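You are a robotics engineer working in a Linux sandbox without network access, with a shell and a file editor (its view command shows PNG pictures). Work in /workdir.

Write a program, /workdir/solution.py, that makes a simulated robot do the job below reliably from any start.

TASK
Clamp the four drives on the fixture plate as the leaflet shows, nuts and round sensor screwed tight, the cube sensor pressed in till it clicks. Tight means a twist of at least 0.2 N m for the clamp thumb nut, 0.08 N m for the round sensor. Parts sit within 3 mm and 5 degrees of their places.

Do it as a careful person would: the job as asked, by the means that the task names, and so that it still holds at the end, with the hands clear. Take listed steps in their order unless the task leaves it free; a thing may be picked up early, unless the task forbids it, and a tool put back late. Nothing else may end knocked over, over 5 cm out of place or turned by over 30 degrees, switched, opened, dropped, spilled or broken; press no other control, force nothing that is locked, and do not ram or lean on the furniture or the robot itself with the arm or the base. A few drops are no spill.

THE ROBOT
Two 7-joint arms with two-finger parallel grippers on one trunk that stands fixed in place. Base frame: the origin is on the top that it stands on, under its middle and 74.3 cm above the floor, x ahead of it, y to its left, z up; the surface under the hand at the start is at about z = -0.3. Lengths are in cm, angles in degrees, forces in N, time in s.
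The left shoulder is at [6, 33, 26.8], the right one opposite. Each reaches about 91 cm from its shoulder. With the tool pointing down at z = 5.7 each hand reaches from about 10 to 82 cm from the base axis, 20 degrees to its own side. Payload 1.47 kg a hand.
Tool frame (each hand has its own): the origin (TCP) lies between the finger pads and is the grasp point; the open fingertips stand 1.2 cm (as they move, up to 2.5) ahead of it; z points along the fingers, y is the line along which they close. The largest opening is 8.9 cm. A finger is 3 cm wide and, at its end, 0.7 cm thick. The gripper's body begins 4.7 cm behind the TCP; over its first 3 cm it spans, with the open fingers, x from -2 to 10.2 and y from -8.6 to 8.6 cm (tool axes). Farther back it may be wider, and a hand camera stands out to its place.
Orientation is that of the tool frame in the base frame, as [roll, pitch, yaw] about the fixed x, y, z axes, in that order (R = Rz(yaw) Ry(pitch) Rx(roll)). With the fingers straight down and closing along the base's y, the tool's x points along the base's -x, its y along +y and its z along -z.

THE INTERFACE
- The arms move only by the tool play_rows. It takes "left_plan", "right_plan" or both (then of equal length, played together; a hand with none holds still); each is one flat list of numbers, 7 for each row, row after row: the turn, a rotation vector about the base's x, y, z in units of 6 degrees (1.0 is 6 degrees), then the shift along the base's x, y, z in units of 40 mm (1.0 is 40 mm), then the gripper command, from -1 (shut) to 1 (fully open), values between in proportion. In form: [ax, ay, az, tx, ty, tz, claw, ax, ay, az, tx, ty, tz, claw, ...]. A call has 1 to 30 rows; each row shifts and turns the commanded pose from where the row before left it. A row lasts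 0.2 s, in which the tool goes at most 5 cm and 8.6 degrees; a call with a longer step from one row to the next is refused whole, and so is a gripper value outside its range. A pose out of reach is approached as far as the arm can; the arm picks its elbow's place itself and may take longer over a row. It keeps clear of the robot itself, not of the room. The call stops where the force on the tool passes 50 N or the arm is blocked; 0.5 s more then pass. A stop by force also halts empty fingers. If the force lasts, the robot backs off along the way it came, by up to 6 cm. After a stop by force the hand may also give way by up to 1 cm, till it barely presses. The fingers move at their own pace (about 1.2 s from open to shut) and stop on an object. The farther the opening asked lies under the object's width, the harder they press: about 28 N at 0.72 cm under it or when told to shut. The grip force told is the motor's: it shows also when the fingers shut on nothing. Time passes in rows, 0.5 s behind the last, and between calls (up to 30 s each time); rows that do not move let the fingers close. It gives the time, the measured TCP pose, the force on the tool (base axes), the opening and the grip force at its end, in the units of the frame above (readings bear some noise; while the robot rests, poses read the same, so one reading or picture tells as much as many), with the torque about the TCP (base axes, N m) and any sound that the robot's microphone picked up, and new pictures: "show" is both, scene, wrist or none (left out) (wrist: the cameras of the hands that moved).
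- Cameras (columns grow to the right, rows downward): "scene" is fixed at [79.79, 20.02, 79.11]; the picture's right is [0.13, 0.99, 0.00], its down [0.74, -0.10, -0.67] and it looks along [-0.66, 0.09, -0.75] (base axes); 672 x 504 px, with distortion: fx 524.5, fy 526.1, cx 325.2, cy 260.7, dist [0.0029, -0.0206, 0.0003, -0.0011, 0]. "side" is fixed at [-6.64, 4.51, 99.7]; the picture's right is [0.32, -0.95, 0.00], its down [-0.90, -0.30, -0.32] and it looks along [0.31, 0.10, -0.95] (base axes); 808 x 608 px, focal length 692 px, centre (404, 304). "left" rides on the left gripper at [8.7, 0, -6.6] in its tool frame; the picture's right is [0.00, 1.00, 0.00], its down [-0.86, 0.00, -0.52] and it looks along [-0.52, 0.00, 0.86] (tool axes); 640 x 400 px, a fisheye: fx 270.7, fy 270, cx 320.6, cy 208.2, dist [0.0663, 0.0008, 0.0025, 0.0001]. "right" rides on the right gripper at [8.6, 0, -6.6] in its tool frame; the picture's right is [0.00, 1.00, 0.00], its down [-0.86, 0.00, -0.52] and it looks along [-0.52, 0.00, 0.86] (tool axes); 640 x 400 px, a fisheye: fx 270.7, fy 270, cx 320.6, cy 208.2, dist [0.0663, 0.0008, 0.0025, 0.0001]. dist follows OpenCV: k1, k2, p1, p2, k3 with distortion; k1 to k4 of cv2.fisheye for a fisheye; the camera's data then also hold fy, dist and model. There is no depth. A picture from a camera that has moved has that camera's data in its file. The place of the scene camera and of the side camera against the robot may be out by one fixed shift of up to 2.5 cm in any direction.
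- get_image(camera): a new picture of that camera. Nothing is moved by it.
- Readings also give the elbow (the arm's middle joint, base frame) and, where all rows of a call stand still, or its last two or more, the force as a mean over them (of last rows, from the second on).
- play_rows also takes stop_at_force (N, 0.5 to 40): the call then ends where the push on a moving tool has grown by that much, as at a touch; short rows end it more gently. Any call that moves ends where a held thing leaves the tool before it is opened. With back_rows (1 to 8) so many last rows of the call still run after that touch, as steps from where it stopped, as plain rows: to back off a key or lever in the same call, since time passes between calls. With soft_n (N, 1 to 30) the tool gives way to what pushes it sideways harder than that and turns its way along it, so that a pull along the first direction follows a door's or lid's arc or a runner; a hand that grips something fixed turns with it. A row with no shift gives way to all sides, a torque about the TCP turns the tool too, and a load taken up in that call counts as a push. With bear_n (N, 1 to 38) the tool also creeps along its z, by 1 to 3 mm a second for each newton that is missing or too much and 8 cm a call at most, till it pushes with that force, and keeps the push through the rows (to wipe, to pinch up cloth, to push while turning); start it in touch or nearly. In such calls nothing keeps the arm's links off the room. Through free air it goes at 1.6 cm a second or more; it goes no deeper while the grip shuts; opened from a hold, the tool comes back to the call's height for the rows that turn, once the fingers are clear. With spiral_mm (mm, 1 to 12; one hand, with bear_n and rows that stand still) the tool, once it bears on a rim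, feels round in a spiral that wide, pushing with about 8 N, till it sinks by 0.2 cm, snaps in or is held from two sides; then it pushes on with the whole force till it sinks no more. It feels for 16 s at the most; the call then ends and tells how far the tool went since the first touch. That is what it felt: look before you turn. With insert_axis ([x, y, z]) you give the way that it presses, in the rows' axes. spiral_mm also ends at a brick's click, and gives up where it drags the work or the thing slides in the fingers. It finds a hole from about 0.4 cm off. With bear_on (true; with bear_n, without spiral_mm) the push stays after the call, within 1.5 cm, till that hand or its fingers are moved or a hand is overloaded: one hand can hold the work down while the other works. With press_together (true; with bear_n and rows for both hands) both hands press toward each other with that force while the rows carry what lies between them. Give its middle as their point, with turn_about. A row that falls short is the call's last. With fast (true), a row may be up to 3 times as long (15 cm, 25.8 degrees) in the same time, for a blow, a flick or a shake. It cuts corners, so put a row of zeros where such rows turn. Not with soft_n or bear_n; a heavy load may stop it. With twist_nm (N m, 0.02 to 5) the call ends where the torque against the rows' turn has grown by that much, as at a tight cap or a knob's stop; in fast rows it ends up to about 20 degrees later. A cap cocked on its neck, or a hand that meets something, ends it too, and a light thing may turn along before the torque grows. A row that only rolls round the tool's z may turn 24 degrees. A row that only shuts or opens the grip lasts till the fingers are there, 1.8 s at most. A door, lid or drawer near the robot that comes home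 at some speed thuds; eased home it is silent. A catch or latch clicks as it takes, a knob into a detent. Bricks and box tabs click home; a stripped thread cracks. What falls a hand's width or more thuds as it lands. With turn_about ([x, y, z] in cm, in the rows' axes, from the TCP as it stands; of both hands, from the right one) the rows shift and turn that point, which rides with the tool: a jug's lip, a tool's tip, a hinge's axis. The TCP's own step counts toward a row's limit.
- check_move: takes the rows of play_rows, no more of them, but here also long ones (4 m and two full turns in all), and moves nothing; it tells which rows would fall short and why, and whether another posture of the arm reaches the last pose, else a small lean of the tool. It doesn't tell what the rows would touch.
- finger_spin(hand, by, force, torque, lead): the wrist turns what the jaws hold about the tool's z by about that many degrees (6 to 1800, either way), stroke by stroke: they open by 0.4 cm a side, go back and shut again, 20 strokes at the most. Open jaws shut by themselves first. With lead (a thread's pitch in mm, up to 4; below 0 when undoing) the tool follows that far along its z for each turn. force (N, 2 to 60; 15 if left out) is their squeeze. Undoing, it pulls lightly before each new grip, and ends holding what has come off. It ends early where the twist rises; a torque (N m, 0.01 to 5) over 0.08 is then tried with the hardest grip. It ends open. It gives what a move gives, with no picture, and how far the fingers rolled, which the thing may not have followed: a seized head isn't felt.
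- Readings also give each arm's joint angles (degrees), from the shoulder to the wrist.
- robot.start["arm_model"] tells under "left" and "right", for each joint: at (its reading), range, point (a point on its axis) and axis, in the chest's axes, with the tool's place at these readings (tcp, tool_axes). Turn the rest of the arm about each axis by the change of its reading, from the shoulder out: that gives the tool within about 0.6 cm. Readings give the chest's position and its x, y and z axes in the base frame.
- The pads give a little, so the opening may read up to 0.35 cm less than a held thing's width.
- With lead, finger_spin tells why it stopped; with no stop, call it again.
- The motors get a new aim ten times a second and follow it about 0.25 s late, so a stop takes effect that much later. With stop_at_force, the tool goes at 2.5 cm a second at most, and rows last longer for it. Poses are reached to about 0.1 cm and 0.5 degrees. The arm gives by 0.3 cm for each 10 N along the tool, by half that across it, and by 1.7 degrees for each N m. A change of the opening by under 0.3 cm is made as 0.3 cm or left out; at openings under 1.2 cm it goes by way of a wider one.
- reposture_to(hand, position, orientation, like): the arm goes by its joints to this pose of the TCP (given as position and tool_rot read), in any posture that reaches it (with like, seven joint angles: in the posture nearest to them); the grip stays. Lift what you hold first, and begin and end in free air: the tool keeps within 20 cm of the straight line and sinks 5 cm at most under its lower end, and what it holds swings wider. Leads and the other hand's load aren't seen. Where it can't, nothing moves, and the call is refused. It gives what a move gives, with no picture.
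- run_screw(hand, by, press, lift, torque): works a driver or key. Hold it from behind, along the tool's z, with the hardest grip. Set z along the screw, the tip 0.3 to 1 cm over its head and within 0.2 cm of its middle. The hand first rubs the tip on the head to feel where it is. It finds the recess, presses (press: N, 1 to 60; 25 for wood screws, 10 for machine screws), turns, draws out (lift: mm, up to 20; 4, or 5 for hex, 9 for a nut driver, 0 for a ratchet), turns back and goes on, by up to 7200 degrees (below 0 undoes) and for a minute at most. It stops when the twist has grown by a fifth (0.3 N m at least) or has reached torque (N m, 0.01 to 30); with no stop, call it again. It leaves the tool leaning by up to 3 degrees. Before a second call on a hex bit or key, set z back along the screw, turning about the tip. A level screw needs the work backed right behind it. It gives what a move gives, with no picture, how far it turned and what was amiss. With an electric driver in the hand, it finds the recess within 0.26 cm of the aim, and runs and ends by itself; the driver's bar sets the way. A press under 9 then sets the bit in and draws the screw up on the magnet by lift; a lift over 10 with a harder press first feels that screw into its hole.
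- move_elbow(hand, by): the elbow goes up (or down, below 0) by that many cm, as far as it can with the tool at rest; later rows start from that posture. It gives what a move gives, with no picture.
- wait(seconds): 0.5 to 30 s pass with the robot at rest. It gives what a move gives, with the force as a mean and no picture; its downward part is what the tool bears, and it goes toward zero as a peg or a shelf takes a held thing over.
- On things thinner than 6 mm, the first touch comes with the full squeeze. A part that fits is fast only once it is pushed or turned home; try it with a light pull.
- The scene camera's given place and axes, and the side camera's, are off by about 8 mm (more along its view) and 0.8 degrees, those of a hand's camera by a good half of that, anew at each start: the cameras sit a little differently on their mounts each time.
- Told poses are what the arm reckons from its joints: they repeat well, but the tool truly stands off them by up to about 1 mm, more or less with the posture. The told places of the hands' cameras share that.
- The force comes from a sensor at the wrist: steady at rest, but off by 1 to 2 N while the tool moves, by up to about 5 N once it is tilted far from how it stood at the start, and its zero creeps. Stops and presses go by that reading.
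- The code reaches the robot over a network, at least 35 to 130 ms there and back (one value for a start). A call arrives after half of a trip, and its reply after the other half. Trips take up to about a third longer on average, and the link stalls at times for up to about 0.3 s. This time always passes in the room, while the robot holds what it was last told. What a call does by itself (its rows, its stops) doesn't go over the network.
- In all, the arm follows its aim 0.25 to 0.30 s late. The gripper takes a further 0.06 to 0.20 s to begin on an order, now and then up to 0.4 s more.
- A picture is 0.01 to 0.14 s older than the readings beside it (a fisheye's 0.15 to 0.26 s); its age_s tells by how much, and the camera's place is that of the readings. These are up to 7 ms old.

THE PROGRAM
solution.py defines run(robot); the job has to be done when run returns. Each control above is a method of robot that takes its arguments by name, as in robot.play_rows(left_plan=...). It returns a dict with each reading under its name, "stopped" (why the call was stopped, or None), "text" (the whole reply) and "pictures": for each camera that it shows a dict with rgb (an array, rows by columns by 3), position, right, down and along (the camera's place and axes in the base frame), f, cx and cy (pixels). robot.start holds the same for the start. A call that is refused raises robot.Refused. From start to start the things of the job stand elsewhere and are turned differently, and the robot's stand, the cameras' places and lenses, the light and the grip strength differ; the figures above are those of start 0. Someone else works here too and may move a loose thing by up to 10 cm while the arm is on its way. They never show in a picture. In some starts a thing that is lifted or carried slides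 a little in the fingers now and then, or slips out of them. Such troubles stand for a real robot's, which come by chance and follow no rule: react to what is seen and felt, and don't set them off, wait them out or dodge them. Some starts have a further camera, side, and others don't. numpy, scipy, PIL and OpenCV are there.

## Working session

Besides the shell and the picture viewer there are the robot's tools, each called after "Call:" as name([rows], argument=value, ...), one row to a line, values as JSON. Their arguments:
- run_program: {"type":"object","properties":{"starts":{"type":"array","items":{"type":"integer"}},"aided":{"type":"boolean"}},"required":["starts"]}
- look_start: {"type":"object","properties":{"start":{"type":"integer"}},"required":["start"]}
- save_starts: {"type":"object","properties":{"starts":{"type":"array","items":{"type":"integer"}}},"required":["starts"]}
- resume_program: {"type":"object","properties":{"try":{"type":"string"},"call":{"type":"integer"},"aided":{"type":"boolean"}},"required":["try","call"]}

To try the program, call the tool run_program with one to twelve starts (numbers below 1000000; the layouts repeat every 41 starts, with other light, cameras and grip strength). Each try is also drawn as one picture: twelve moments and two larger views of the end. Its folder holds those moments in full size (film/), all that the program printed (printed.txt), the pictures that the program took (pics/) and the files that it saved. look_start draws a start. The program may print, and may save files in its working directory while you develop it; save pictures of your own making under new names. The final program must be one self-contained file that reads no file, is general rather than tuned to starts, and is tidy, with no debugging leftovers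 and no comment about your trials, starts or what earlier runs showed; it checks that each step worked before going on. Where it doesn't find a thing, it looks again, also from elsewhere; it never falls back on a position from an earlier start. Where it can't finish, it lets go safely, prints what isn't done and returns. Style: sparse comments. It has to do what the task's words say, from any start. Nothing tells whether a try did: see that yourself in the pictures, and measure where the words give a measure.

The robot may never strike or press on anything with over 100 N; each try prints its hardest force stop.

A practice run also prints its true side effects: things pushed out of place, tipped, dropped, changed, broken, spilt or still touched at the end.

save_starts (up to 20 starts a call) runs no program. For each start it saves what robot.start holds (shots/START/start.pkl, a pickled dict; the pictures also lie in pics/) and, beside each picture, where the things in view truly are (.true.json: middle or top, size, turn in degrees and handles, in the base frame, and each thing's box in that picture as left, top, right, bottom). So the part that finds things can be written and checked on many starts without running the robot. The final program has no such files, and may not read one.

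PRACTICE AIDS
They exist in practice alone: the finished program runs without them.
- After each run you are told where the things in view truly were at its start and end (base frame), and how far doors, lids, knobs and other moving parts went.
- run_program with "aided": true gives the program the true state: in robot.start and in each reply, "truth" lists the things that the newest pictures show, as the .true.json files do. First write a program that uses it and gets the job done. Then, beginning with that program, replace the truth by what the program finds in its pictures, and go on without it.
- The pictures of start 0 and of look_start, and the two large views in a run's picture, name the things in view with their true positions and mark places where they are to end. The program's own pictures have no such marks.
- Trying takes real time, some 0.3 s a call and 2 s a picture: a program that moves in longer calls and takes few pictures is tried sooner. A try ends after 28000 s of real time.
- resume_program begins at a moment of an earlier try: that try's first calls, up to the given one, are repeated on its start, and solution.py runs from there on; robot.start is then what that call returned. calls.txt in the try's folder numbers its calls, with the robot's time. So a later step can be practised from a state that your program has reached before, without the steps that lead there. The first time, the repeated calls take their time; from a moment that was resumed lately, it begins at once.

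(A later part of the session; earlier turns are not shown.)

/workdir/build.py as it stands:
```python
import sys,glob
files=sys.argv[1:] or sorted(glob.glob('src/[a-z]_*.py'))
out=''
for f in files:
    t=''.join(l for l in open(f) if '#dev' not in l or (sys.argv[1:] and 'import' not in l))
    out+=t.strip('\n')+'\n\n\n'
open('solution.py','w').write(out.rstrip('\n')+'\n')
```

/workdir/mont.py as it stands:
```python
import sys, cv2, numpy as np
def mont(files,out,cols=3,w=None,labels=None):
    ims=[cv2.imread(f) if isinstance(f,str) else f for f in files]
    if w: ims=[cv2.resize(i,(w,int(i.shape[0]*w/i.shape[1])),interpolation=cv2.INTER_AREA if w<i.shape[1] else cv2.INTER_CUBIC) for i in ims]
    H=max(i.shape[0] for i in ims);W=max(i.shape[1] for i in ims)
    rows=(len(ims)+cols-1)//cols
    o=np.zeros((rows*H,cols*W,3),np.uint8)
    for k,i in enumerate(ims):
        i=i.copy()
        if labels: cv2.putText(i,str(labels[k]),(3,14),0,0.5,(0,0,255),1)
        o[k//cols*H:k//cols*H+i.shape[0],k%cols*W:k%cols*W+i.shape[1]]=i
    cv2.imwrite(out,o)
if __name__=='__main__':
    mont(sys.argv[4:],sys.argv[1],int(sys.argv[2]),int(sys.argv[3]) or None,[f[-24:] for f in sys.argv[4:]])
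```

```bash
cd /workdir && awk '$2>880 && $2<1260' runs/043_start156/calls.txt | awk '{printf "%s %s %s | ", $1,$2,$4; if (NR%6==0) print ""}'; echo; cat resume.py | head -60; cat mk.sh
```

```text
427 888.4 finger_spin | 428 925.2 finger_spin | 429 926.1 play_rows | 430 928.3 play_rows | 431 929.4 wait | 432 929.4 get_image | 
433 930.9 play_rows | 434 936.1 reposture_to | 435 936.2 check_move | 436 937.3 wait | 437 937.3 get_image | 438 942.2 play_rows | 
439 943.3 wait | 440 943.4 get_image | 441 945.9 play_rows | 442 947.3 play_rows | 443 949.1 play_rows | 444 951.4 play_rows | 
445 952.8 reposture_to | 446 952.9 check_move | 447 954.0 wait | 448 954.0 get_image | 449 955.7 play_rows | 450 956.8 wait | 
451 956.9 get_image | 452 958.1 play_rows | 453 959.7 play_rows | 454 960.6 play_rows | 455 961.8 play_rows | 456 1010.6 finger_spin | 
457 1011.6 play_rows | 458 1012.5 play_rows | 459 1013.3 play_rows | 460 1015.6 reposture_to | 461 1017.2 play_rows | 462 1018.3 wait | 
463 1018.4 get_image | 464 1020.9 reposture_to | 465 1021.9 wait | 466 1022.0 get_image | 467 1024.6 reposture_to | 468 1025.7 wait | 
469 1025.7 get_image | 470 1028.1 reposture_to | 471 1029.9 reposture_to | 472 1030.9 reposture_to | 473 1032.0 wait | 474 1032.1 get_image | 
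475 1053.0 play_rows | 476 1054.6 reposture_to | 477 1056.7 reposture_to | 478 1059.4 reposture_to | 479 1062.2 reposture_to | 480 1064.2 reposture_to | 
481 1064.3 check_move | 482 1065.3 wait | 483 1065.4 get_image | 484 1067.1 play_rows | 485 1068.2 wait | 486 1068.2 get_image | 
487 1070.6 play_rows | 488 1072.0 play_rows | 489 1073.6 play_rows | 490 1074.7 play_rows | 491 1075.9 play_rows | 492 1078.3 play_rows | 
493 1079.4 wait | 494 1079.5 get_image | 495 1080.8 reposture_to | 496 1082.4 play_rows | 497 1083.5 wait | 498 1083.5 get_image | 
499 1085.5 reposture_to | 500 1086.6 wait | 501 1086.6 get_image | 502 1089.5 reposture_to | 503 1090.6 wait | 504 1090.7 get_image | 
505 1093.5 reposture_to | 506 1094.6 wait | 507 1094.6 get_image | 508 1116.3 play_rows | 509 1118.1 reposture_to | 510 1120.6 reposture_to | 
511 1121.6 reposture_to | 512 1123.3 reposture_to | 513 1125.1 reposture_to | 514 1125.2 check_move | 515 1126.2 wait | 516 1126.3 get_image | 
517 1127.2 play_rows | 518 1128.3 wait | 519 1128.3 get_image | 520 1130.7 play_rows | 521 1132.1 play_rows | 522 1133.7 play_rows | 
523 1134.8 play_rows | 524 1136.8 play_rows | 525 1139.2 play_rows | 526 1140.2 wait | 527 1140.3 get_image | 528 1141.7 reposture_to | 
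529 1143.2 reposture_to | 530 1144.8 play_rows | 531 1145.9 wait | 532 1146.0 get_image | 533 1148.6 reposture_to | 534 1149.7 wait | 
535 1149.7 get_image | 536 1152.3 reposture_to | 537 1153.4 reposture_to | 538 1154.5 reposture_to | 539 1156.3 reposture_to | 540 1157.4 wait | 
541 1157.4 get_image | 542 1161.2 reposture_to | 543 1162.3 wait | 544 1162.3 get_image | 545 1182.3 reposture_to | 546 1183.4 wait | 
547 1183.5 get_image | 548 1185.9 reposture_to | 549 1186.9 wait | 550 1187.0 get_image | 551 1189.6 reposture_to | 552 1190.7 wait | 
553 1190.8 get_image | 554 1193.2 reposture_to | 555 1194.3 wait | 556 1194.3 get_image | 557 1213.5 reposture_to | 558 1214.6 wait | 
559 1214.7 get_image | 560 1216.7 reposture_to | 561 1217.7 wait | 562 1217.8 get_image | 563 1219.4 reposture_to | 564 1220.5 wait | 
565 1220.8 get_image | 566 1223.6 reposture_to | 567 1224.7 wait | 568 1224.7 get_image | 569 1227.5 reposture_to | 570 1228.5 wait | 
571 1228.6 get_image | 572 1230.1 reposture_to | 573 1231.7 reposture_to | 574 1232.8 wait | 575 1232.9 get_image | 576 1235.1 reposture_to | 
577 1237.4 reposture_to | 578 1239.6 reposture_to | 579 1240.9 reposture_to | 580 1243.6 reposture_to | 581 1244.7 wait | 582 1244.7 get_image | 
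583 1247.4 reposture_to | 584 1248.5 wait | 585 1248.5 get_image | 586 1251.4 reposture_to | 587 1252.4 wait | 588 1252.5 get_image | 
589 1254.5 reposture_to | 590 1255.6 wait | 591 1255.7 get_image | 592 1257.6 reposture_to | 593 1258.7 wait | 594 1258.7 get_image | 

# resume.py RUN START TAG : dev build that starts from the state saved at that step
import sys,pickle,zlib,base64,os,numpy as np
run,s,tag=sys.argv[1:4]
st=[x for x in pickle.load(open(f'runs/{run}_start{s}/states.pkl','rb')) if x['tag']==tag][0]
st['maps']=[(m.dtype.name,np.pad(m,((0,0),(390-m.shape[1],0)),'edge').astype(np.float16).tobytes()) for m in st['maps']]
def plain(x):
    if isinstance(x,np.ndarray): return ('arr',x.tolist())
    if isinstance(x,(list,tuple)): return [plain(y) for y in x]
    return x.item() if isinstance(x,np.generic) else x
blob=base64.b64encode(zlib.compress(pickle.dumps({k:plain(v) for k,v in st.items()}),9))
open('/tmp/dev_resume.py','w').write(f'''
import zlib,base64
def _arr(x): return np.array(x[1]) if isinstance(x,tuple) else [_arr(y) for y in x] if isinstance(x,list) else x
ST={{k:_arr(v) for k,v in _pickle.loads(zlib.decompress(base64.b64decode({blob!r}))).items()}}
def _resume(self):
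    J=DEV['job'];W=J.world;W.level=ST['level'];DEV['n']=ST['n']
    W.leaflets,W.bench,W.clutter,W.bare=[np.frombuffer(b,np.float16).reshape(GRID.shape[:2]).astype(t) for t,b in ST['maps']]
    W.inland=(ndimage.distance_transform_edt(W.bench)-ndimage.distance_transform_edt(~W.bench))*CELL
    W.parts+=[Part(k,n) for k,n,_,_ in ST['parts'][len(W.parts):]]
    for p,(k,n,T,l) in zip(W.parts,ST['parts']): p.pose,p.last_seen=T,l
    J.hands.sort(key=lambda h:h.name!=ST['hands'][0][0])
    for h,x in zip(J.hands,ST['hands']): h.mount,h.gains,h.aim,h.asked=x[1:]
    for h in J.hands:
        if gap(h.aim,h.pose)[0]>.5: h.aim,h.asked=h.pose,h.opening
    for s,x in zip(J.steps,ST['steps']): s.done,s.fastened=x
    for p in W.parts:
        if p.pose is not None: p.lay(W.settled(p,p.pose))
    for s in J.steps:
        if s.done: self.build_in(s)
Scout.survey=_resume
''')
os.system('./mk.sh /tmp/dev_resume.py '+' '.join(sys.argv[4:]));print('call',st['n'])
#!/bin/bash
# dev build
head -2 dev_truth.py > /tmp/dev_kinds.py
python3 build.py src/[a-z]_*.py /tmp/dev_kinds.py dev_log.py "$@" && python3 -m py_compile solution.py
```

```bash
cd /workdir; cat src/m_looking.py; cat dev_log.py
```

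```text
from k_grasps import *  #dev


# ---------------------------------------------------------------- the leaflet's steps

FASTENED = ("round", "nut", "cube")
SEEN_END_ON = ("comb",) + DRIVES


class Step:
    """A part, its seat on another part, the ways round that it fits, and how far over the seat it meets its guide."""

    def __init__(self, part, base, seat, ways, entry):
        self.part, self.base, self.entry = part, base, entry
        self.seats = [seat @ turn(Z, way) for way in ways]
        self.fastened = part.kind not in FASTENED
        self.hunches, self.sweep, self.rounds, self.troubles = [], 0, 0, 0

    def misfit(self):
        """How far the part is beside its seat, over it, and turned from it."""
        places = [inv(self.base.pose @ seat) @ self.part.pose for seat in self.seats]
        angle = tilt_of(places[0]) if self.part.shape.is_round else min(gap(np.eye(4), T)[1] for T in places)
        return norm(places[0][:2, 3]), places[0][2, 3], angle

    def sits(self, height=0.3):
        aside, over, angle = self.misfit()
        if self.part.kind == "cube" and self.fastened:
            height = 0.5
        return aside < 0.3 and -0.4 < over < height and angle < 5


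def leaflet_steps(plate):
    bar, pairs = Part("bar", "clamp bar"), (("first", -1), ("second", 1))
    return [
        Step(Part("round", "round sensor"), plate, shift(*BOSS, BOSS_TOP), range(0, 360, 10), BOSS_STUD_TOP - BOSS_TOP),
        *(Step(Part("comb", f"{nth} comb"), plate, flat(0, side * POCKET_Y, POCKET_FLOOR, 90 + 90 * side), [0],
               RIM_TOP - POCKET_FLOOR)
          for nth, side in pairs),
        *(Step(Part(colour, f"{colour} drive"), plate, shift(x, 0, POCKET_FLOOR + SLOT_FLOOR), [0], 3 - SLOT_FLOOR)
          for colour, x in zip(DRIVES, SLOTS)),
        *(Step(Part("sleeve", f"{nth} sleeve"), plate, shift(side * STUD_X, 0, SLEEVE_SEAT), ANY_WAY,
               STUD_TOP - SLEEVE_SEAT)
          for nth, side in pairs),
        Step(bar, plate, shift(z=BAR_SEAT), (0, 180), STUD_TOP - BAR_SEAT),
        *(Step(Part("nut", f"{nth} thumb nut"), plate, shift(side * STUD_X, 0, BAR_SEAT + BAR_THICKNESS), ANY_WAY,
               STUD_TOP - BAR_SEAT - BAR_THICKNESS) for nth, side in pairs),
        Step(Part("cube", "cube sensor"), bar, shift(z=BAR_THICKNESS), (0, 90, 180, 270), CLIP_TOP - BAR_THICKNESS),
    ]


# ---------------------------------------------------------------- keeping track of the parts

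# Where each camera goes for the first look round: x, y, z, heading, lean.
SURVEY = {
    "right": [(26, -12, 36, 10, 12), (26, -4, 36, -70, 14), (38, -40, 36, -140, 5),
              (45, -8, 36, 180, 5), (34, 12, 34, 120, 8), (22, 2, 34, 60, 14)],
    "left": [(28, 60, 38, 10, 12), (33, 44, 38, -85, 14), (46, 40, 38, 180, 5),
             (44, 16, 36, 160, 5), (32, 16, 36, 80, 14), (24, 8, 36, -10, 12)],
}


def camera_pose(x, y, z, heading, lean):
    return flat(x, y, z, heading) @ DOWN @ turn(Y, lean) @ shift(-8.6, 0, 6.5)


def cocked(part, T):
    """The poses in which a drive can jam in its slot with one end high."""
    angles = (-22, -14, -7, 7, 14, 22) if part.kind in DRIVES and tilt_of(T) < 5 else ()
    return [shift(z=abs(angle) / 17) @ T @ about(part.shape.centre, turn(X, angle)) for angle in angles]


class Scout:
    """Finds the parts, and finds them again when they are not where they were."""

    def __init__(self, world, hands, plate):
        self.world, self.hands, self.plate = world, hands, plate
        self.built, self.assembly, self.misses = [], plate.shape, 0

    def build_in(self, step):
        """From now on a part goes along with the plate, and helps to show where that is."""
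        part = step.part
        part.lay(min((step.base.pose @ seat for seat in step.seats), key=lambda T: gap(T, part.pose)[1]))
        self.note_built(self.built + [part])

    def loosen(self, part):
        self.note_built([p for p in self.built if p is not part])

    def note_built(self, parts):
        back = inv(self.plate.pose)
        solids = [s.moved(back @ p.pose) for p in parts if p.kind not in FASTENED for s in p.shape.solids]
        self.built, self.assembly = parts, Shape(self.plate.shape.solids + solids, 0.25)

    def tour(self):
        views = []
        for name, stations in SURVEY.items():
            hand = next(hand for hand in self.hands if hand.name == name)
            for station in stations:
                with contextlib.suppress(NoWay):
                    hand.travel([camera_pose(*station)])
                    views.append(self.open_look(hand))
        return views

    @staticmethod
    def open_look(hand):
        if not hand.load and hand.asked < FULL_OPENING:
            hand.grip(FULL_OPENING)
        return hand.look()

    def circle(self, point, count=4):
        """Views of a place from several sides, and from others after each search in vain."""
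        def stations(hand):
            found = []
            for heading in np.arange(-180, 180, 45) + 35 * self.misses:
                out = turn(Z, heading)[:2, 0]
                poses = (camera_pose(*(point[:2] - radius * out), self.world.level + 27, heading, 6)
                         for radius in (15, 10, 4))
                poses = (raised(T, self.world, hand.load, hand.held) for T in poses)
                found += itertools.islice((T for T in poses if hand.postures([T])[1].min(initial=np.inf) < 8), 1)
            return hand, found

        loaded = [hand for hand in self.hands if hand.load]
        hand, poses = max(map(stations, loaded or self.hands), key=lambda option: min(len(option[1]), 6))
        poses = [poses[i] for i in sorted({i * len(poses) // count for i in range(count * bool(poses))})]
        views = []
        while poses:
            nearest = int(np.argmin([np.abs(hand.postures([T])[0][0] - hand.joints).max() for T in poses]))
            with contextlib.suppress(NoWay):
                hand.travel([poses.pop(nearest)])
                views.append(self.open_look(hand))
        return views

    def survey(self):
        world, views = self.world, self.tour()
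        calibrate(views)
        outline_bench(Census(views, world))
        end = GRID[world.bench, 1].max()
        if end > 55:
            views += self.circle(np.array([28, end - 13]))
        census = Census(views, world)
        outline_bench(census)
        if not census.find(self.plate, [Z], [0.0]):
            self.locate(self.plate)
        census = Census(views, world)
        for kind, stock in STOCK.items():
            full, holder = Part(f"full {kind}", kind), Part(kind, kind)
            world.parts.append(holder)
            if census.find(full, [Z], [0.0]):
                holder.lay(full.pose)
                for item, place in stock:
                    part = next(p for p in world.parts if p.kind == item and p.pose is None)
                    part.lay(full.pose @ place)
                    part.slot = part.pose
        for part in sorted(world.parts, key=lambda p: -p.shape.half.max()):
            if part.pose is None and not census.find(part, LOOKS[part.kind][2][:1], [0.0, BOARD_TOP]):
                census.find(part, LOOKS[part.kind][2], ANY_FLOOR)
        map_bench(census)

    def fit(self, part, views, T, aside, up=0.0):
        size, up = part.shape.half.max(), max(up, 0.005 if is_level(T) else 0.08)
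        tilt = min(4.0, 30 * up / size)
        shape, others = part.shape, self.world.around(part) + [view.load for view in views[-1:] if view.load]
        if part is self.plate:
            shape, others = self.assembly, [other for other in others if other[0] not in self.built]
        spread = leeway(aside, up, tilt, min(8.0, 50 * aside / size))
        views = best_views(views, part.shape, T, others, 4)
        fits = [Fit(views, shape, A, spread, others) for A in [T] + (cocked(part, T) if up > 0.1 else [])]
        return max(fits, key=lambda fit: fit.edges + 0.05 * (fit is fits[0]))

    def follow(self, part, views, aside, up=0.0):
        """Refines a resting part's pose; tells whether the views show it there."""
        fit = self.fit(part, views, part.pose, aside, up)
        if fit.evidence < 6 or not confirms(part, fit):
            return False
        self.move(part, fit.pose)
        return True

    def move(self, part, T):
        """Notes a new pose; what is built on the plate goes along with it."""
        T = self.world.settled(part, T)
        for rider in self.built if part is self.plate else []:
            rider.lay(T @ inv(part.pose) @ rider.pose)
        part.lay(T)

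    def inspect(self, views):
        """Finds the combs and drives that have been knocked out of their seats before the bar has come to hold them."""
        upset, exposed = [], [p for p in self.built if p.kind in SEEN_END_ON]
        if exposed and all(p.kind != "bar" for p in self.built) and self.follow(self.plate, views, 0.25):
            for part in exposed:
                fit = self.fit(part, views, part.pose, 0.15, 0.3)
                if fit.evidence > 100 and (fit.edges < 0.33 or tilt_of(fit.pose) > 7):
                    upset.append(part)
                    self.loosen(part)
                    part.lay(fit.pose)
        return upset

    def review(self, sought, views, near, hunches):
        """Checks the loose parts round a place, and searches the views for those that are gone."""
        world, gone, upset = self.world, {}, self.inspect(views)
        for part in world.parts:
            loose = part not in self.built and part.pose is not None
            if part is sought or part in upset or loose and (near is None or norm((part.centre - near)[:2]) < 16):
                poses = [T for T in [part.pose] + (hunches if part is sought else []) if T is not None]
                best = max((self.fit(part, views, T, 0.25, 0.3 * (part is sought)) for T in poses),
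                           key=lambda fit: likeness(part, fit), default=None)
                if best and best.evidence > 15 and confirms(part, best):
                    self.move(part, best.pose)
                elif part is sought or best.evidence > 40:
                    gone[part], part.pose = part.pose, None
        census = Census(views, world)
        for part, old in sorted(gone.items(), key=lambda item: -item[0].shape.half.max()):
            place = near if near is None or part is sought else part.last_seen
            found = census.find(part, LOOKS[part.kind][2], ANY_FLOOR, place)
            if part is self.plate and old is not None:
                new, part.pose = part.pose, old
                self.move(part, new if found else old)
            gone[part] = found
        if gone.get(sought, True) and sought is not self.plate:
            sought.lay(settle_double(views, sought, sought.pose, world.around(sought), sought not in gone).pose)
        return gone.get(sought, True)

    def locate(self, part, hunches=()):
        """Looks for a part where it was last seen, then all over the bench, then closer at the likeliest place."""
        def seen_round(place):
            views = [] if place is None else self.circle(place)
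            return len(views) > 1 and self.review(part, views, place, list(hunches))

        def seen_elsewhere():
            return self.review(part, self.tour(), None, list(hunches)) or seen_round(part.glimpsed)

        if not seen_round(part.last_seen) and (any(hand.load for hand in self.hands) or not seen_elsewhere()):
            self.misses += 1
            raise Trouble(f"the {part.name} is not to be seen")
        self.misses = 0

    def sight_load(self, hand, view):
        """Refines how the held part sits between the pads, where it can slide down and pivot."""
        shape, T, axes = hand.load.shape, view.tool @ hand.held, view.tool[:3, :3]
        overlap = tip_reach(hand.opening) - apply(hand.held, shape.corners)[:, 2].min()
        slides = [about(view.tool[:3, 3], turn(axes[:, 1], angle)) @ pose(drop * axes @ hand.sag)
                  for drop in np.arange(0, np.clip(overlap - 0.6, 1.0, 2.5), 0.29) for angle in (0, -4.5, 4.5)]
        steady = Fit([view], shape, T, leeway((0.06, 0.03), 0.01, (0.1, 0.4), 0.2, axes))
        slid = [Fit([view], shape, slide @ T, leeway((0.06, 0.03), 0.08, (0.1, 0.7), 0.2, axes)) for slide in slides]
        best = max([steady] + slid,
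                   key=lambda fit: fit.firmness + fit.score + 0.12 * (fit is steady) - gap(T, fit.pose)[1] / 50)
        self.note = steady, best, best is not steady  #dev
        if best.edges < 0.4:
            best = Fit([view], shape, T, leeway((0.35, 0.02), 0.35, (0.2, 7), 0.2, axes))
        if best.edges > 0.4:
            hand.held = inv(view.tool) @ best.pose
import time as _time, pickle as _pickle, traceback as _tb
_call = Hand.call
DEV={'n':0,'data':[],'log':open('log.txt','w'),'t0':_time.time(),'truth':[]}
np.set_printoptions(linewidth=200,suppress=True,precision=2)
def log(*a):
    print(*a,file=DEV['log'],flush=True)
def _logged(self, control, **a):
    try: r=_call(self, control, **a)
    except Refusal as e:
        log('   REFUSED',control,e,np.round(a.get('like',0)),np.round(a.get('position',0),1)); raise
    DEV['n']+=1
    if control not in('get_image',):
        L=self.readings;h=self.name
        known=('time_s','chest','left_','right_')
        extra=[l for l in r['text'].split('\n') if not l.startswith(known) and 'joints allow' not in l]
        o={k:v for k,v in a.items() if not k.endswith('plan') and k not in('position','orientation','like','hand','seconds')}
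        n=len(a.get(h+'_plan',[]))//7
        if control=='check_move':
            if 'fall short' in r['text']: log('   CHECK',extra)
        elif control!='wait' or extra or DEV.get('all'):
            log(f"   #{DEV['n']} {L['time_s']} {h[0]} {control[:6]}{n or ''} {o or ''} p{L[h+'_position']} r{L[h+'_tool_rot']} F{L[h+'_wrist_force']} T{L[h+'_wrist_torque']} w{L[h+'_gripper_width']}/{L[h+'_gripper_force']}".replace(', ',',').replace("'",''),
              ('q'+str(np.round(L[h+'_joint angles']).astype(int).tolist()).replace(' ','')+' d%.0f'%np.abs(self.joints-a.get('like',self.joints)).max()) if control in('reposture_to','finger_spin') else '',' | '.join(extra))
    else:
        c=a['camera'];DEV['truth']=r.get('truth') or []
        DEV['data'].append(dict(n=DEV['n'],tag=DEV.get('tag'),hand=self.name,camera=c,pic={k:v for k,v in r['pictures'][c].items() if k!='rgb'},tool=self.pose,opening=self.opening,
             q={k.name:k.joints for k in (self,self.other)},truth=r.get('truth'),load=self.load and self.load.name,held=self.held,mount=self.mount,gains=self.gains,level=self.world.level,
             parts={p.name:(p.kind,None if p.pose is None else p.pose.copy()) for p in self.world.parts}))
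    return r
Hand.call=_logged
def dump():
    _pickle.dump(DEV['data'],open('views.pkl','wb'))
    if 'job' in DEV:
        J=DEV['job'];W=J.world
        _pickle.dump(DEV.get('states',[]),open('states.pkl','wb'))
def snapshot(tag):
    J=DEV['job'];W=J.world
    DEV.setdefault('states',[]).append(dict(n=DEV['n'],tag=tag,level=W.level,maps=(W.leaflets,W.bench,W.clutter,W.bare),parts=[(p.kind,p.name,p.pose,p.last_seen) for p in W.parts],
        hands=[(h.name,h.mount,h.gains,h.aim,h.asked) for h in J.hands],steps=[(s.part in J.scout.built,s.fastened) for s in J.steps]))
def off(part,T):
    c=[t for t in DEV['truth'] if TRUE_KINDS.get(t['name'])==part.kind]
    if T is None or not c: return '-'
    m=apply(T,part.shape.centre);t=min(c,key=lambda t:norm(m-t['centre']))
    return 'off%s yaw%.1f tilt%.1f/%s'%(m-t['centre']+(part.kind=='board')*.8*Z,wrap(yaw_of(T)-t['yaw'],180),tilt_of(T),t['tilt'])
def patch(owner,name,after,before=None):
    f=owner[name] if isinstance(owner,dict) else getattr(owner,name)
    def g(*a,**k):
        t=_time.process_time()
        if before: before(*a,**k)
        r=f(*a,**k);DEV['dt']=_time.process_time()-t
        try: after(r,*a,**k)
        except Exception: log(_tb.format_exc())
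        return r
    owner.__setitem__(name,g) if isinstance(owner,dict) else setattr(owner,name,g)
def _surveyed(r,self):
    DEV['truth']=[t for d in DEV['data'] for t in d['truth'] or []]
    log('SURVEY level %.2f cpu %.0f'%(self.world.level,DEV['dt']))
    for p in self.world.parts: log('  s',p.name,None if p.pose is None else p.centre,off(p,p.pose))
patch(Scout,'survey',_surveyed)
patch(Scout,'fit',lambda f,self,part,views,T,aside,up=.08:log('  fit v%d'%(len(DEV['data'])-1),part.name,len(views),aside,'e%.2f p%.2f s%.2f n%.0f'%(f.edges,f.paint,f.score,f.evidence),'moved',apply(f.pose,part.shape.centre)-apply(T,part.shape.centre),off(part,f.pose)))
def _sl(r,self,hand,view):
    c,w,slid=self.note;T=view.tool@hand.held
    log('  load v%d'%(len(DEV['data'])-1),'close e%.2f n%.0f wide e%.2f'%(c.edges,c.evidence,w.edges),'SLID' if slid else '','by',apply(hand.held,hand.load.shape.centre)-apply(DEV['held'],hand.load.shape.centre),'%.1f'%gap(hand.held,DEV['held'])[1],off(hand.load,T))
patch(Scout,'sight_load',_sl,lambda self,hand,view:DEV.update(held=hand.held))
patch(Scout,'locate',lambda r,self,part,*a:log('LOCATED',part.name,part.centre,off(part,part.pose)),lambda self,part,*a:log('LOCATE',part.name))
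patch(Census,'find',lambda r,self,part,*a:log('  find',part.name,r,self.note[:2],self.note[2] and 's%.2f'%self.note[2].score,'%.0fs'%DEV['dt']))
def _plan(r,hands,part,seats,sweep,ahead=True):
    if ahead: log('PLAN',part.name,'sweep',sweep,r and (r[0].name,'cost %.1f'%r[1].cost,'open %.2f'%r[1].opening,'seat' if any(r[2] is s for s in seats) else 'bench',r[2][:3,3]),'%.0fs'%DEV['dt'])
patch(globals(),'plan',_plan)
def _do(self,step):
    DEV['tag']=step.part.name;log('STEP',step.part.name,'call',DEV['n'],'t',self.hands[0].readings['time_s']);snapshot(step.part.name);dump()
patch(Job,'do',lambda r,self,step:log('DONE',step.part.name,DEV.get('misfit')),_do)
patch(Step,'sits',lambda r,self,*a:DEV.update(misfit=np.array(self.misfit())))
patch(Job,'offer',lambda r,self,hand,T,entry:log('  offered',(hand.pose-T)[:3,3]),lambda self,hand,T,entry:log('  offer',T[:3,3]))
patch(Job,'__init__',lambda r,self,robot:DEV.update(job=self))
patch(Trouble,'__init__',lambda r,self,*a:isinstance(self,Refusal) or log('TROUBLE',*a))
_run=run
def run(robot):
    try: _run(robot)
    except Exception as e: log(_tb.format_exc());print('CRASH',repr(e)[:100])
    finally: log('END t',DEV['job'].hands[0].readings['time_s'],'real %.0f'%(_time.time()-DEV['t0']),'MB',__import__('resource').getrusage(0).ru_maxrss//1024);dump()
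```

```bash
cd /workdir && cat > /tmp/m.py <<'E'
import glob,cv2,sys
from mont import mont
run=sys.argv[1];ns=list(map(int,sys.argv[2:]))
calls=[int(l.split()[0]) for l in open(f'runs/{run}/calls.txt') if 'get_image' in l]
fs=sorted((f for f in glob.glob(f'runs/{run}/pics/*.png') if '/000_' not in f),key=lambda f:int(f.split('/')[-1].split('_')[0]))
M=dict(zip(calls,fs));print([M[n] for n in ns])
mont([cv2.imread(M[n]) for n in ns],'v/a.png',2,640,ns)
E
cp /tmp/m.py full.py; python3 full.py 043_start156 432 440 448 451 463 466; grep -n finger_spin runs/043_start156/calls.txt; awk '$2>780 && $2<930' runs/043_start156/calls.txt | awk '{printf "%s %s %s | ", $1,$2,$4; if (NR%6==0) print ""}'
```

```text
['runs/043_start156/pics/485_right.png', 'runs/043_start156/pics/494_right.png', 'runs/043_start156/pics/502_right.png', 'runs/043_start156/pics/505_right.png', 'runs/043_start156/pics/518_right.png', 'runs/043_start156/pics/521_right.png']
93:93 158.8 s finger_spin
95:95 169.9 s finger_spin
97:97 180.6 s finger_spin
99:99 191.3 s finger_spin
101:101 202.0 s finger_spin
103:103 213.1 s finger_spin
105:105 224.2 s finger_spin
107:107 234.9 s finger_spin
109:109 246.0 s finger_spin
111:111 256.7 s finger_spin
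113:113 268.0 s finger_spin
115:115 278.7 s finger_spin
117:117 294.9 s finger_spin
426:426 825.0 s finger_spin
427:427 888.4 s finger_spin
428:428 925.2 s finger_spin
456:456 1010.6 s finger_spin
426 825.0 finger_spin | 427 888.4 finger_spin | 428 925.2 finger_spin | 429 926.1 play_rows | 430 928.3 play_rows | 431 929.4 wait | 
432 929.4 get_image | 
```

View /workdir/v/a.png

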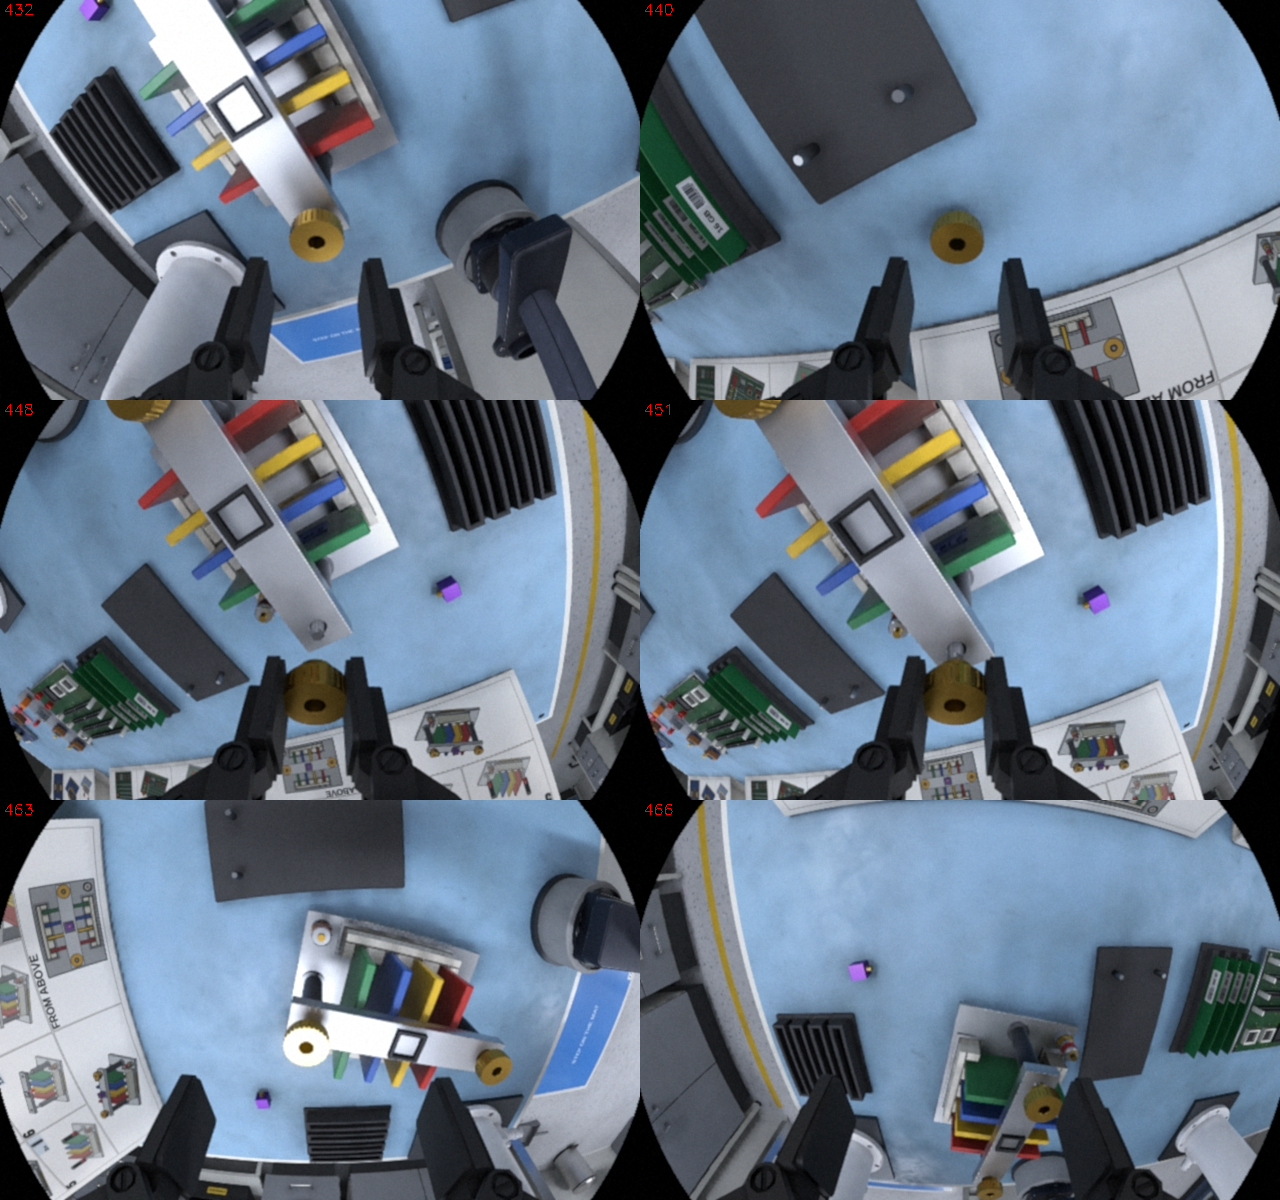

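```bash
cd /workdir && cat > solution.py <<'E'
def show(r):
    print(" | ".join(l for l in r["text"].splitlines() if not l.startswith(("left_", "chest"))))


def run(robot):
    show(robot.start)
    show(robot.finger_spin(hand="right", by=1080, torque=0.3, lead=1.1))
E
```

```text
(no output)
```

Call:
resume_program(try="043_start156", call=455)

```text
start 156: the program ran to its end; ended at 1030 s after 1 calls; force stops 0; side effects: none; picture: runs/044_start156/film.png
truly, at the start (base frame, cm): fixture plate middle [21.5, 14.0, 4.9], turned 4.0 degrees; comb block middle [42.2, 32.5, 0.8], turned 146.0 degrees; comb block middle [48.7, 9.3, 0.8], turned 91.0 degrees; red test drive middle [24.9, 30.4, 3.4], turned -89.0 degrees; yellow test drive middle [24.8, 35.6, 3.4], turned -89.0 degrees; blue test drive middle [25.0, 27.8, 3.4], turned -89.0 degrees; green test drive middle [24.8, 33.0, 3.4], turned -89.0 degrees; spacer sleeve middle [36.1, -2.2, 3.5], turned -86.0 degrees; spacer sleeve middle [36.5, -7.8, 3.5], turned -86.0 degrees; clamp bar middle [43.1, 18.0, 0.1], turned 88.0 degrees; clamp thumb nut middle [43.8, -2.9, 0.2], turned 48.0 degrees; clamp thumb nut middle [35.3, 11.6, 0.2], turned 3.0 degrees; round sensor middle [37.4, 6.0, 0.1], turned 133.0 degrees; cube sensor middle [36.2, 24.4, 0.1], turned -83.0 degrees; drive fixture leaflet middle [61.8, 10.3, 12.6], turned -91.0 degrees; peg board middle [30.1, -5.4, 0.4], turned -86.0 degrees
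truly, at the end (base frame, cm): fixture plate middle [21.5, 13.9, 4.9], turned 4.0 degrees; comb block middle [21.2, 18.8, 2.1], turned -176.0 degrees; comb block middle [21.9, 9.0, 2.1], turned 4.0 degrees; red test drive middle [17.6, 13.6, 4.9], turned 4.0 degrees; yellow test drive middle [20.3, 13.8, 4.9], turned 4.0 degrees; blue test drive middle [22.9, 13.9, 4.9], turned 5.0 degrees; green test drive middle [25.4, 14.3, 4.9], turned 4.0 degrees; spacer sleeve middle [14.4, 13.3, 4.7], turned -58.0 degrees; spacer sleeve middle [28.7, 14.4, 4.7], turned -93.0 degrees; clamp bar middle [21.6, 14.0, 9.2], turned 4.0 degrees; clamp thumb nut middle [28.7, 14.5, 10.9], turned 41.0 degrees; clamp thumb nut middle [14.3, 13.4, 10.5], turned -23.0 degrees; round sensor middle [29.3, 9.3, 3.3], turned -80.0 degrees; cube sensor middle [36.2, 24.4, 0.1], turned -83.0 degrees; drive holder middle [24.9, 31.7, 0.5], turned -89.0 degrees; peg board middle [30.1, -5.4, 0.4], turned -86.0 degrees
time_s: 964.5 | right_position: [28.69, 14.5, 13.24] | right_tool_rot: [-179.9, -0.3, 154.1] | right_wrist_force: [0.2, -0.2, -0.9] | right_wrist_torque: [0.0, 0.03, 0.02] | right_gripper_width: 2.53 | right_gripper_force: 27.8 | right_joint angles: [63.6, 16.9, 0.8, 111.8, 0.1, 51.4, -89.8] | right_elbow: [11.98, -20.91, 53.31] | right joints allow a turn about the tool's z of: [300.0, -90.0] | stopped in row 3 (right hand): the force on the tool changed by as much as was asked; the commanded pose now lies on the row's line, as far along as the tool got
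time_s: 1029.9 | right_position: [28.7, 14.47, 12.92] | right_tool_rot: [-178.9, 0.6, -26.0] | right_wrist_force: [0.4, -0.1, -0.4] | right_mean force: [0.03, -0.07, -0.56] | right_wrist_torque: [0.01, 0.07, 0.0] | right_gripper_width: 3.84 | right_gripper_force: 0.0 | right_joint angles: [78.1, 16.9, -14.8, 113.4, 6.4, 49.3, 85.9] | right_elbow: [10.1, -20.22, 53.39] | fingers rolled: 1080.0 | strokes: 7
```

```bash
cd /workdir && cat > solution.py <<'E'
def run(robot):
    print(" | ".join(l for l in robot.start["text"].splitlines() if not l.startswith(("left_", "chest"))))
E
```

```text
(no output)
```

Call:
resume_program(try="043_start156", call=456)

```text
start 156: the program ran to its end; ended at 1030 s after 0 calls; force stops 0; side effects: none; picture: runs/045_start156/film.png
truly, at the start (base frame, cm): fixture plate middle [21.5, 14.0, 4.9], turned 4.0 degrees; comb block middle [42.2, 32.5, 0.8], turned 146.0 degrees; comb block middle [48.7, 9.3, 0.8], turned 91.0 degrees; red test drive middle [24.9, 30.4, 3.4], turned -89.0 degrees; yellow test drive middle [24.8, 35.6, 3.4], turned -89.0 degrees; blue test drive middle [25.0, 27.8, 3.4], turned -89.0 degrees; green test drive middle [24.8, 33.0, 3.4], turned -89.0 degrees; spacer sleeve middle [36.1, -2.2, 3.5], turned -86.0 degrees; spacer sleeve middle [36.5, -7.8, 3.5], turned -86.0 degrees; clamp bar middle [43.1, 18.0, 0.1], turned 88.0 degrees; clamp thumb nut middle [43.8, -2.9, 0.2], turned 48.0 degrees; clamp thumb nut middle [35.3, 11.6, 0.2], turned 3.0 degrees; round sensor middle [37.4, 6.0, 0.1], turned 133.0 degrees; cube sensor middle [36.2, 24.4, 0.1], turned -83.0 degrees; drive fixture leaflet middle [61.8, 10.3, 12.6], turned -91.0 degrees; peg board middle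 [30.1, -5.4, 0.4], turned -86.0 degrees
truly, at the end (base frame, cm): fixture plate middle [21.5, 13.9, 4.9], turned 4.0 degrees; comb block middle [21.2, 18.8, 2.1], turned -176.0 degrees; comb block middle [21.9, 9.0, 2.1], turned 4.0 degrees; red test drive middle [17.6, 13.6, 4.9], turned 4.0 degrees; yellow test drive middle [20.3, 13.8, 4.9], turned 4.0 degrees; blue test drive middle [22.9, 13.9, 4.9], turned 5.0 degrees; green test drive middle [25.4, 14.3, 4.9], turned 4.0 degrees; spacer sleeve middle [14.4, 13.3, 4.7], turned -58.0 degrees; spacer sleeve middle [28.7, 14.4, 4.7], turned -93.0 degrees; clamp bar middle [21.6, 14.0, 9.2], turned 4.0 degrees; clamp thumb nut middle [28.7, 14.5, 10.9], turned 41.0 degrees; clamp thumb nut middle [14.3, 13.4, 10.5], turned -23.0 degrees; round sensor middle [29.3, 9.3, 3.3], turned -80.0 degrees; cube sensor middle [36.2, 24.4, 0.1], turned -83.0 degrees; drive holder middle [24.9, 31.7, 0.5], turned -89.0 degrees; peg board middle [30.1, -5.4, 0.4], turned -86.0 degrees
time_s: 1029.9 | right_position: [28.72, 14.44, 12.93] | right_tool_rot: [-178.9, 0.6, -26.0] | right_wrist_force: [0.4, -0.1, -0.4] | right_mean force: [0.03, -0.07, -0.56] | right_wrist_torque: [0.01, 0.07, 0.0] | right_gripper_width: 3.84 | right_gripper_force: 0.1 | right_joint angles: [78.1, 16.9, -14.8, 113.4, 6.4, 49.3, 85.9] | right_elbow: [10.1, -20.2, 53.4] | fingers rolled: 1080.0 | strokes: 7
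```

```bash
cd /workdir && cp solution_043_clean.py solution.py; grep -h " finger " runs/0[2-4]*/log.txt | sed -E 's/.* d0 //; s/[0-9]+(\.[0-9]+)?/N/g' | sort | uniq -c | sort -rn | cut -c1-330; echo; grep -H "out of reach" runs/0[2-4]*/log.txt | grep -v CHECK | cut -c1-420 | head -20
```

```text
   1789 fingers rolled: N | strokes: N
    302 fingers rolled: N | strokes: N | stopped: the twist at the wrist rose to the torque asked for
     16 hardest press of base, trunk or arm so far: N N | stops so far: N | fingers rolled: N | strokes: N
      5 stops so far: N, the hardest at N N | fingers rolled: N | strokes: N
      3 hardest press of base, trunk or arm so far: N N | stops so far: N | fingers rolled: N | strokes: N | stopped: the twist at the wrist rose to the torque asked for
      2 stops so far: N, the hardest at N N | fingers rolled: N | strokes: N | stopped: the twist at the wrist rose to the torque asked for
      1 stopped: the force on the tool changed by as much as was asked; the commanded pose is now the measured one | fingers rolled: N | strokes: N
      1 fingers rolled: N | strokes: N | stopped: the grip shut on nothing
      1 fingers rolled: N | strokes: N | stopped: the arm has no room for the strokes

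runs/022_start6/log.txt:   #109 197.3 l play_r9 {stop_at_force: 5.0} p[15.45,15.6,5.65] r[-179.9,-0.1,97.6] F[0.1,0.0,0.1] T[0.0,0.01,0.0] w2.75/0.1  left hand out of reach, approached as far as the arm can: row 6 (row 6: the arm would meet the robot's body; short by 0.4 cm and 0.0 degrees)
runs/022_start6/log.txt:   #684 1306.1 l play_r20 {stop_at_force: 5.0} p[22.7,23.6,7.48] r[180.0,-0.1,80.9] F[0.0,-0.9,0.5] T[0.13,0.0,-0.01] w3.84/0.1  left hand out of reach, approached as far as the arm can: row 20 (row 20: the arm would meet the robot's body; short by 0.5 cm and 0.0 degrees)
runs/022_start6/log.txt:   #706 1345.1 l play_r21 {stop_at_force: 5.0} p[22.65,23.57,8.53] r[179.7,-0.4,109.8] F[0.1,-0.6,0.9] T[0.09,0.02,-0.01] w3.87/0.0  left hand out of reach, approached as far as the arm can: row 18 (row 18: the arm would meet the robot's body; short by 0.3 cm and 0.0 degrees)
runs/022_start6/log.txt:   #728 1384.3 l play_r21 {stop_at_force: 5.0} p[22.64,23.49,8.61] r[179.9,0.1,-99.2] F[0.1,-0.4,1.1] T[0.06,0.04,-0.01] w3.87/0.0  left hand out of reach, approached as far as the arm can: row 18 (row 18: the arm would meet the robot's body; short by 0.4 cm and 0.0 degrees)
runs/022_start6/log.txt:   #751 1425.0 l play_r21 {stop_at_force: 5.0} p[22.69,23.52,8.62] r[179.9,0.2,-68.9] F[-0.3,-0.8,0.8] T[0.12,-0.04,-0.02] w3.81/0.2  left hand out of reach, approached as far as the arm can: row 18 (row 18: the arm would meet the robot's body; short by 0.5 cm and 0.0 degrees)
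runs/022_start6/log.txt:   #772 1463.4 l play_r21 {stop_at_force: 5.0} p[22.66,23.55,8.69] r[-179.8,-0.1,-38.9] F[-0.2,-0.5,0.5] T[0.08,-0.02,-0.01] w3.84/0.0  left hand out of reach, approached as far as the arm can: row 18 (row 18: the arm would meet the robot's body; short by 0.5 cm and 0.0 degrees)
runs/022_start6/log.txt:   #793 1499.9 l play_r21 {stop_at_force: 5.0} p[22.67,23.58,8.6] r[179.7,-0.1,140.8] F[-0.3,-0.6,1.1] T[0.08,-0.04,-0.01] w3.87/0.0  left hand out of reach, approached as far as the arm can: row 18 (row 18: the arm would meet the robot's body; short by 0.4 cm and 0.0 degrees)
runs/022_start6/log.txt:   #814 1536.2 l play_r21 {stop_at_force: 5.0} p[22.65,23.57,8.67] r[-179.9,-0.3,50.6] F[-0.1,-0.8,0.8] T[0.11,-0.01,-0.01] w3.87/0.1  left hand out of reach, approached as far as the arm can: row 18 (row 18: the arm would meet the robot's body; short by 0.5 cm and 0.0 degrees)
runs/042_start135/log.txt:   #515 1209.1 r play_r2 {stop_at_force: 8} p[44.31,10.64,3.74] r[-179.9,41.3,90.0] F[-0.3,-1.3,0.2] T[0.17,-0.05,0.05] w1.59/28.5  right hand out of reach, approached as far as the arm can: row 2 (row 2: the arm is stretched; short by 0.3 cm and 4.0 degrees)
runs/042_start135/log.txt:   #517 1212.4 r play_r7  p[44.15,10.49,11.63] r[179.8,41.0,90.0] F[-0.9,-1.4,0.3] T[0.18,-0.11,0.09] w1.59/27.5  right hand out of reach, approached as far as the arm can: row 4 (row 4: the arm is stretched; short by 0.8 cm and 0.0 degrees)
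runs/042_start135/log.txt:   #518 1214.0 r play_r6 {stop_at_force: 30} p[44.12,10.34,13.3] r[179.6,40.9,89.9] F[-0.7,-1.2,0.8] T[0.19,-0.1,0.1] w1.59/27.5  right hand out of reach, approached as far as the arm can: row 5 (row 5: the arm is stretched; short by 0.4 cm and 0.0 degrees)
runs/042_start135/log.txt:   #519 1215.8 r play_r6 {stop_at_force: 30} p[44.01,10.19,15.39] r[179.5,40.7,90.0] F[-0.9,-1.4,0.2] T[0.17,-0.12,0.1] w1.59/28.2  right hand out of reach, approached as far as the arm can: row 6 (row 6: the arm is stretched; short by 0.5 cm and 0.0 degrees)
```

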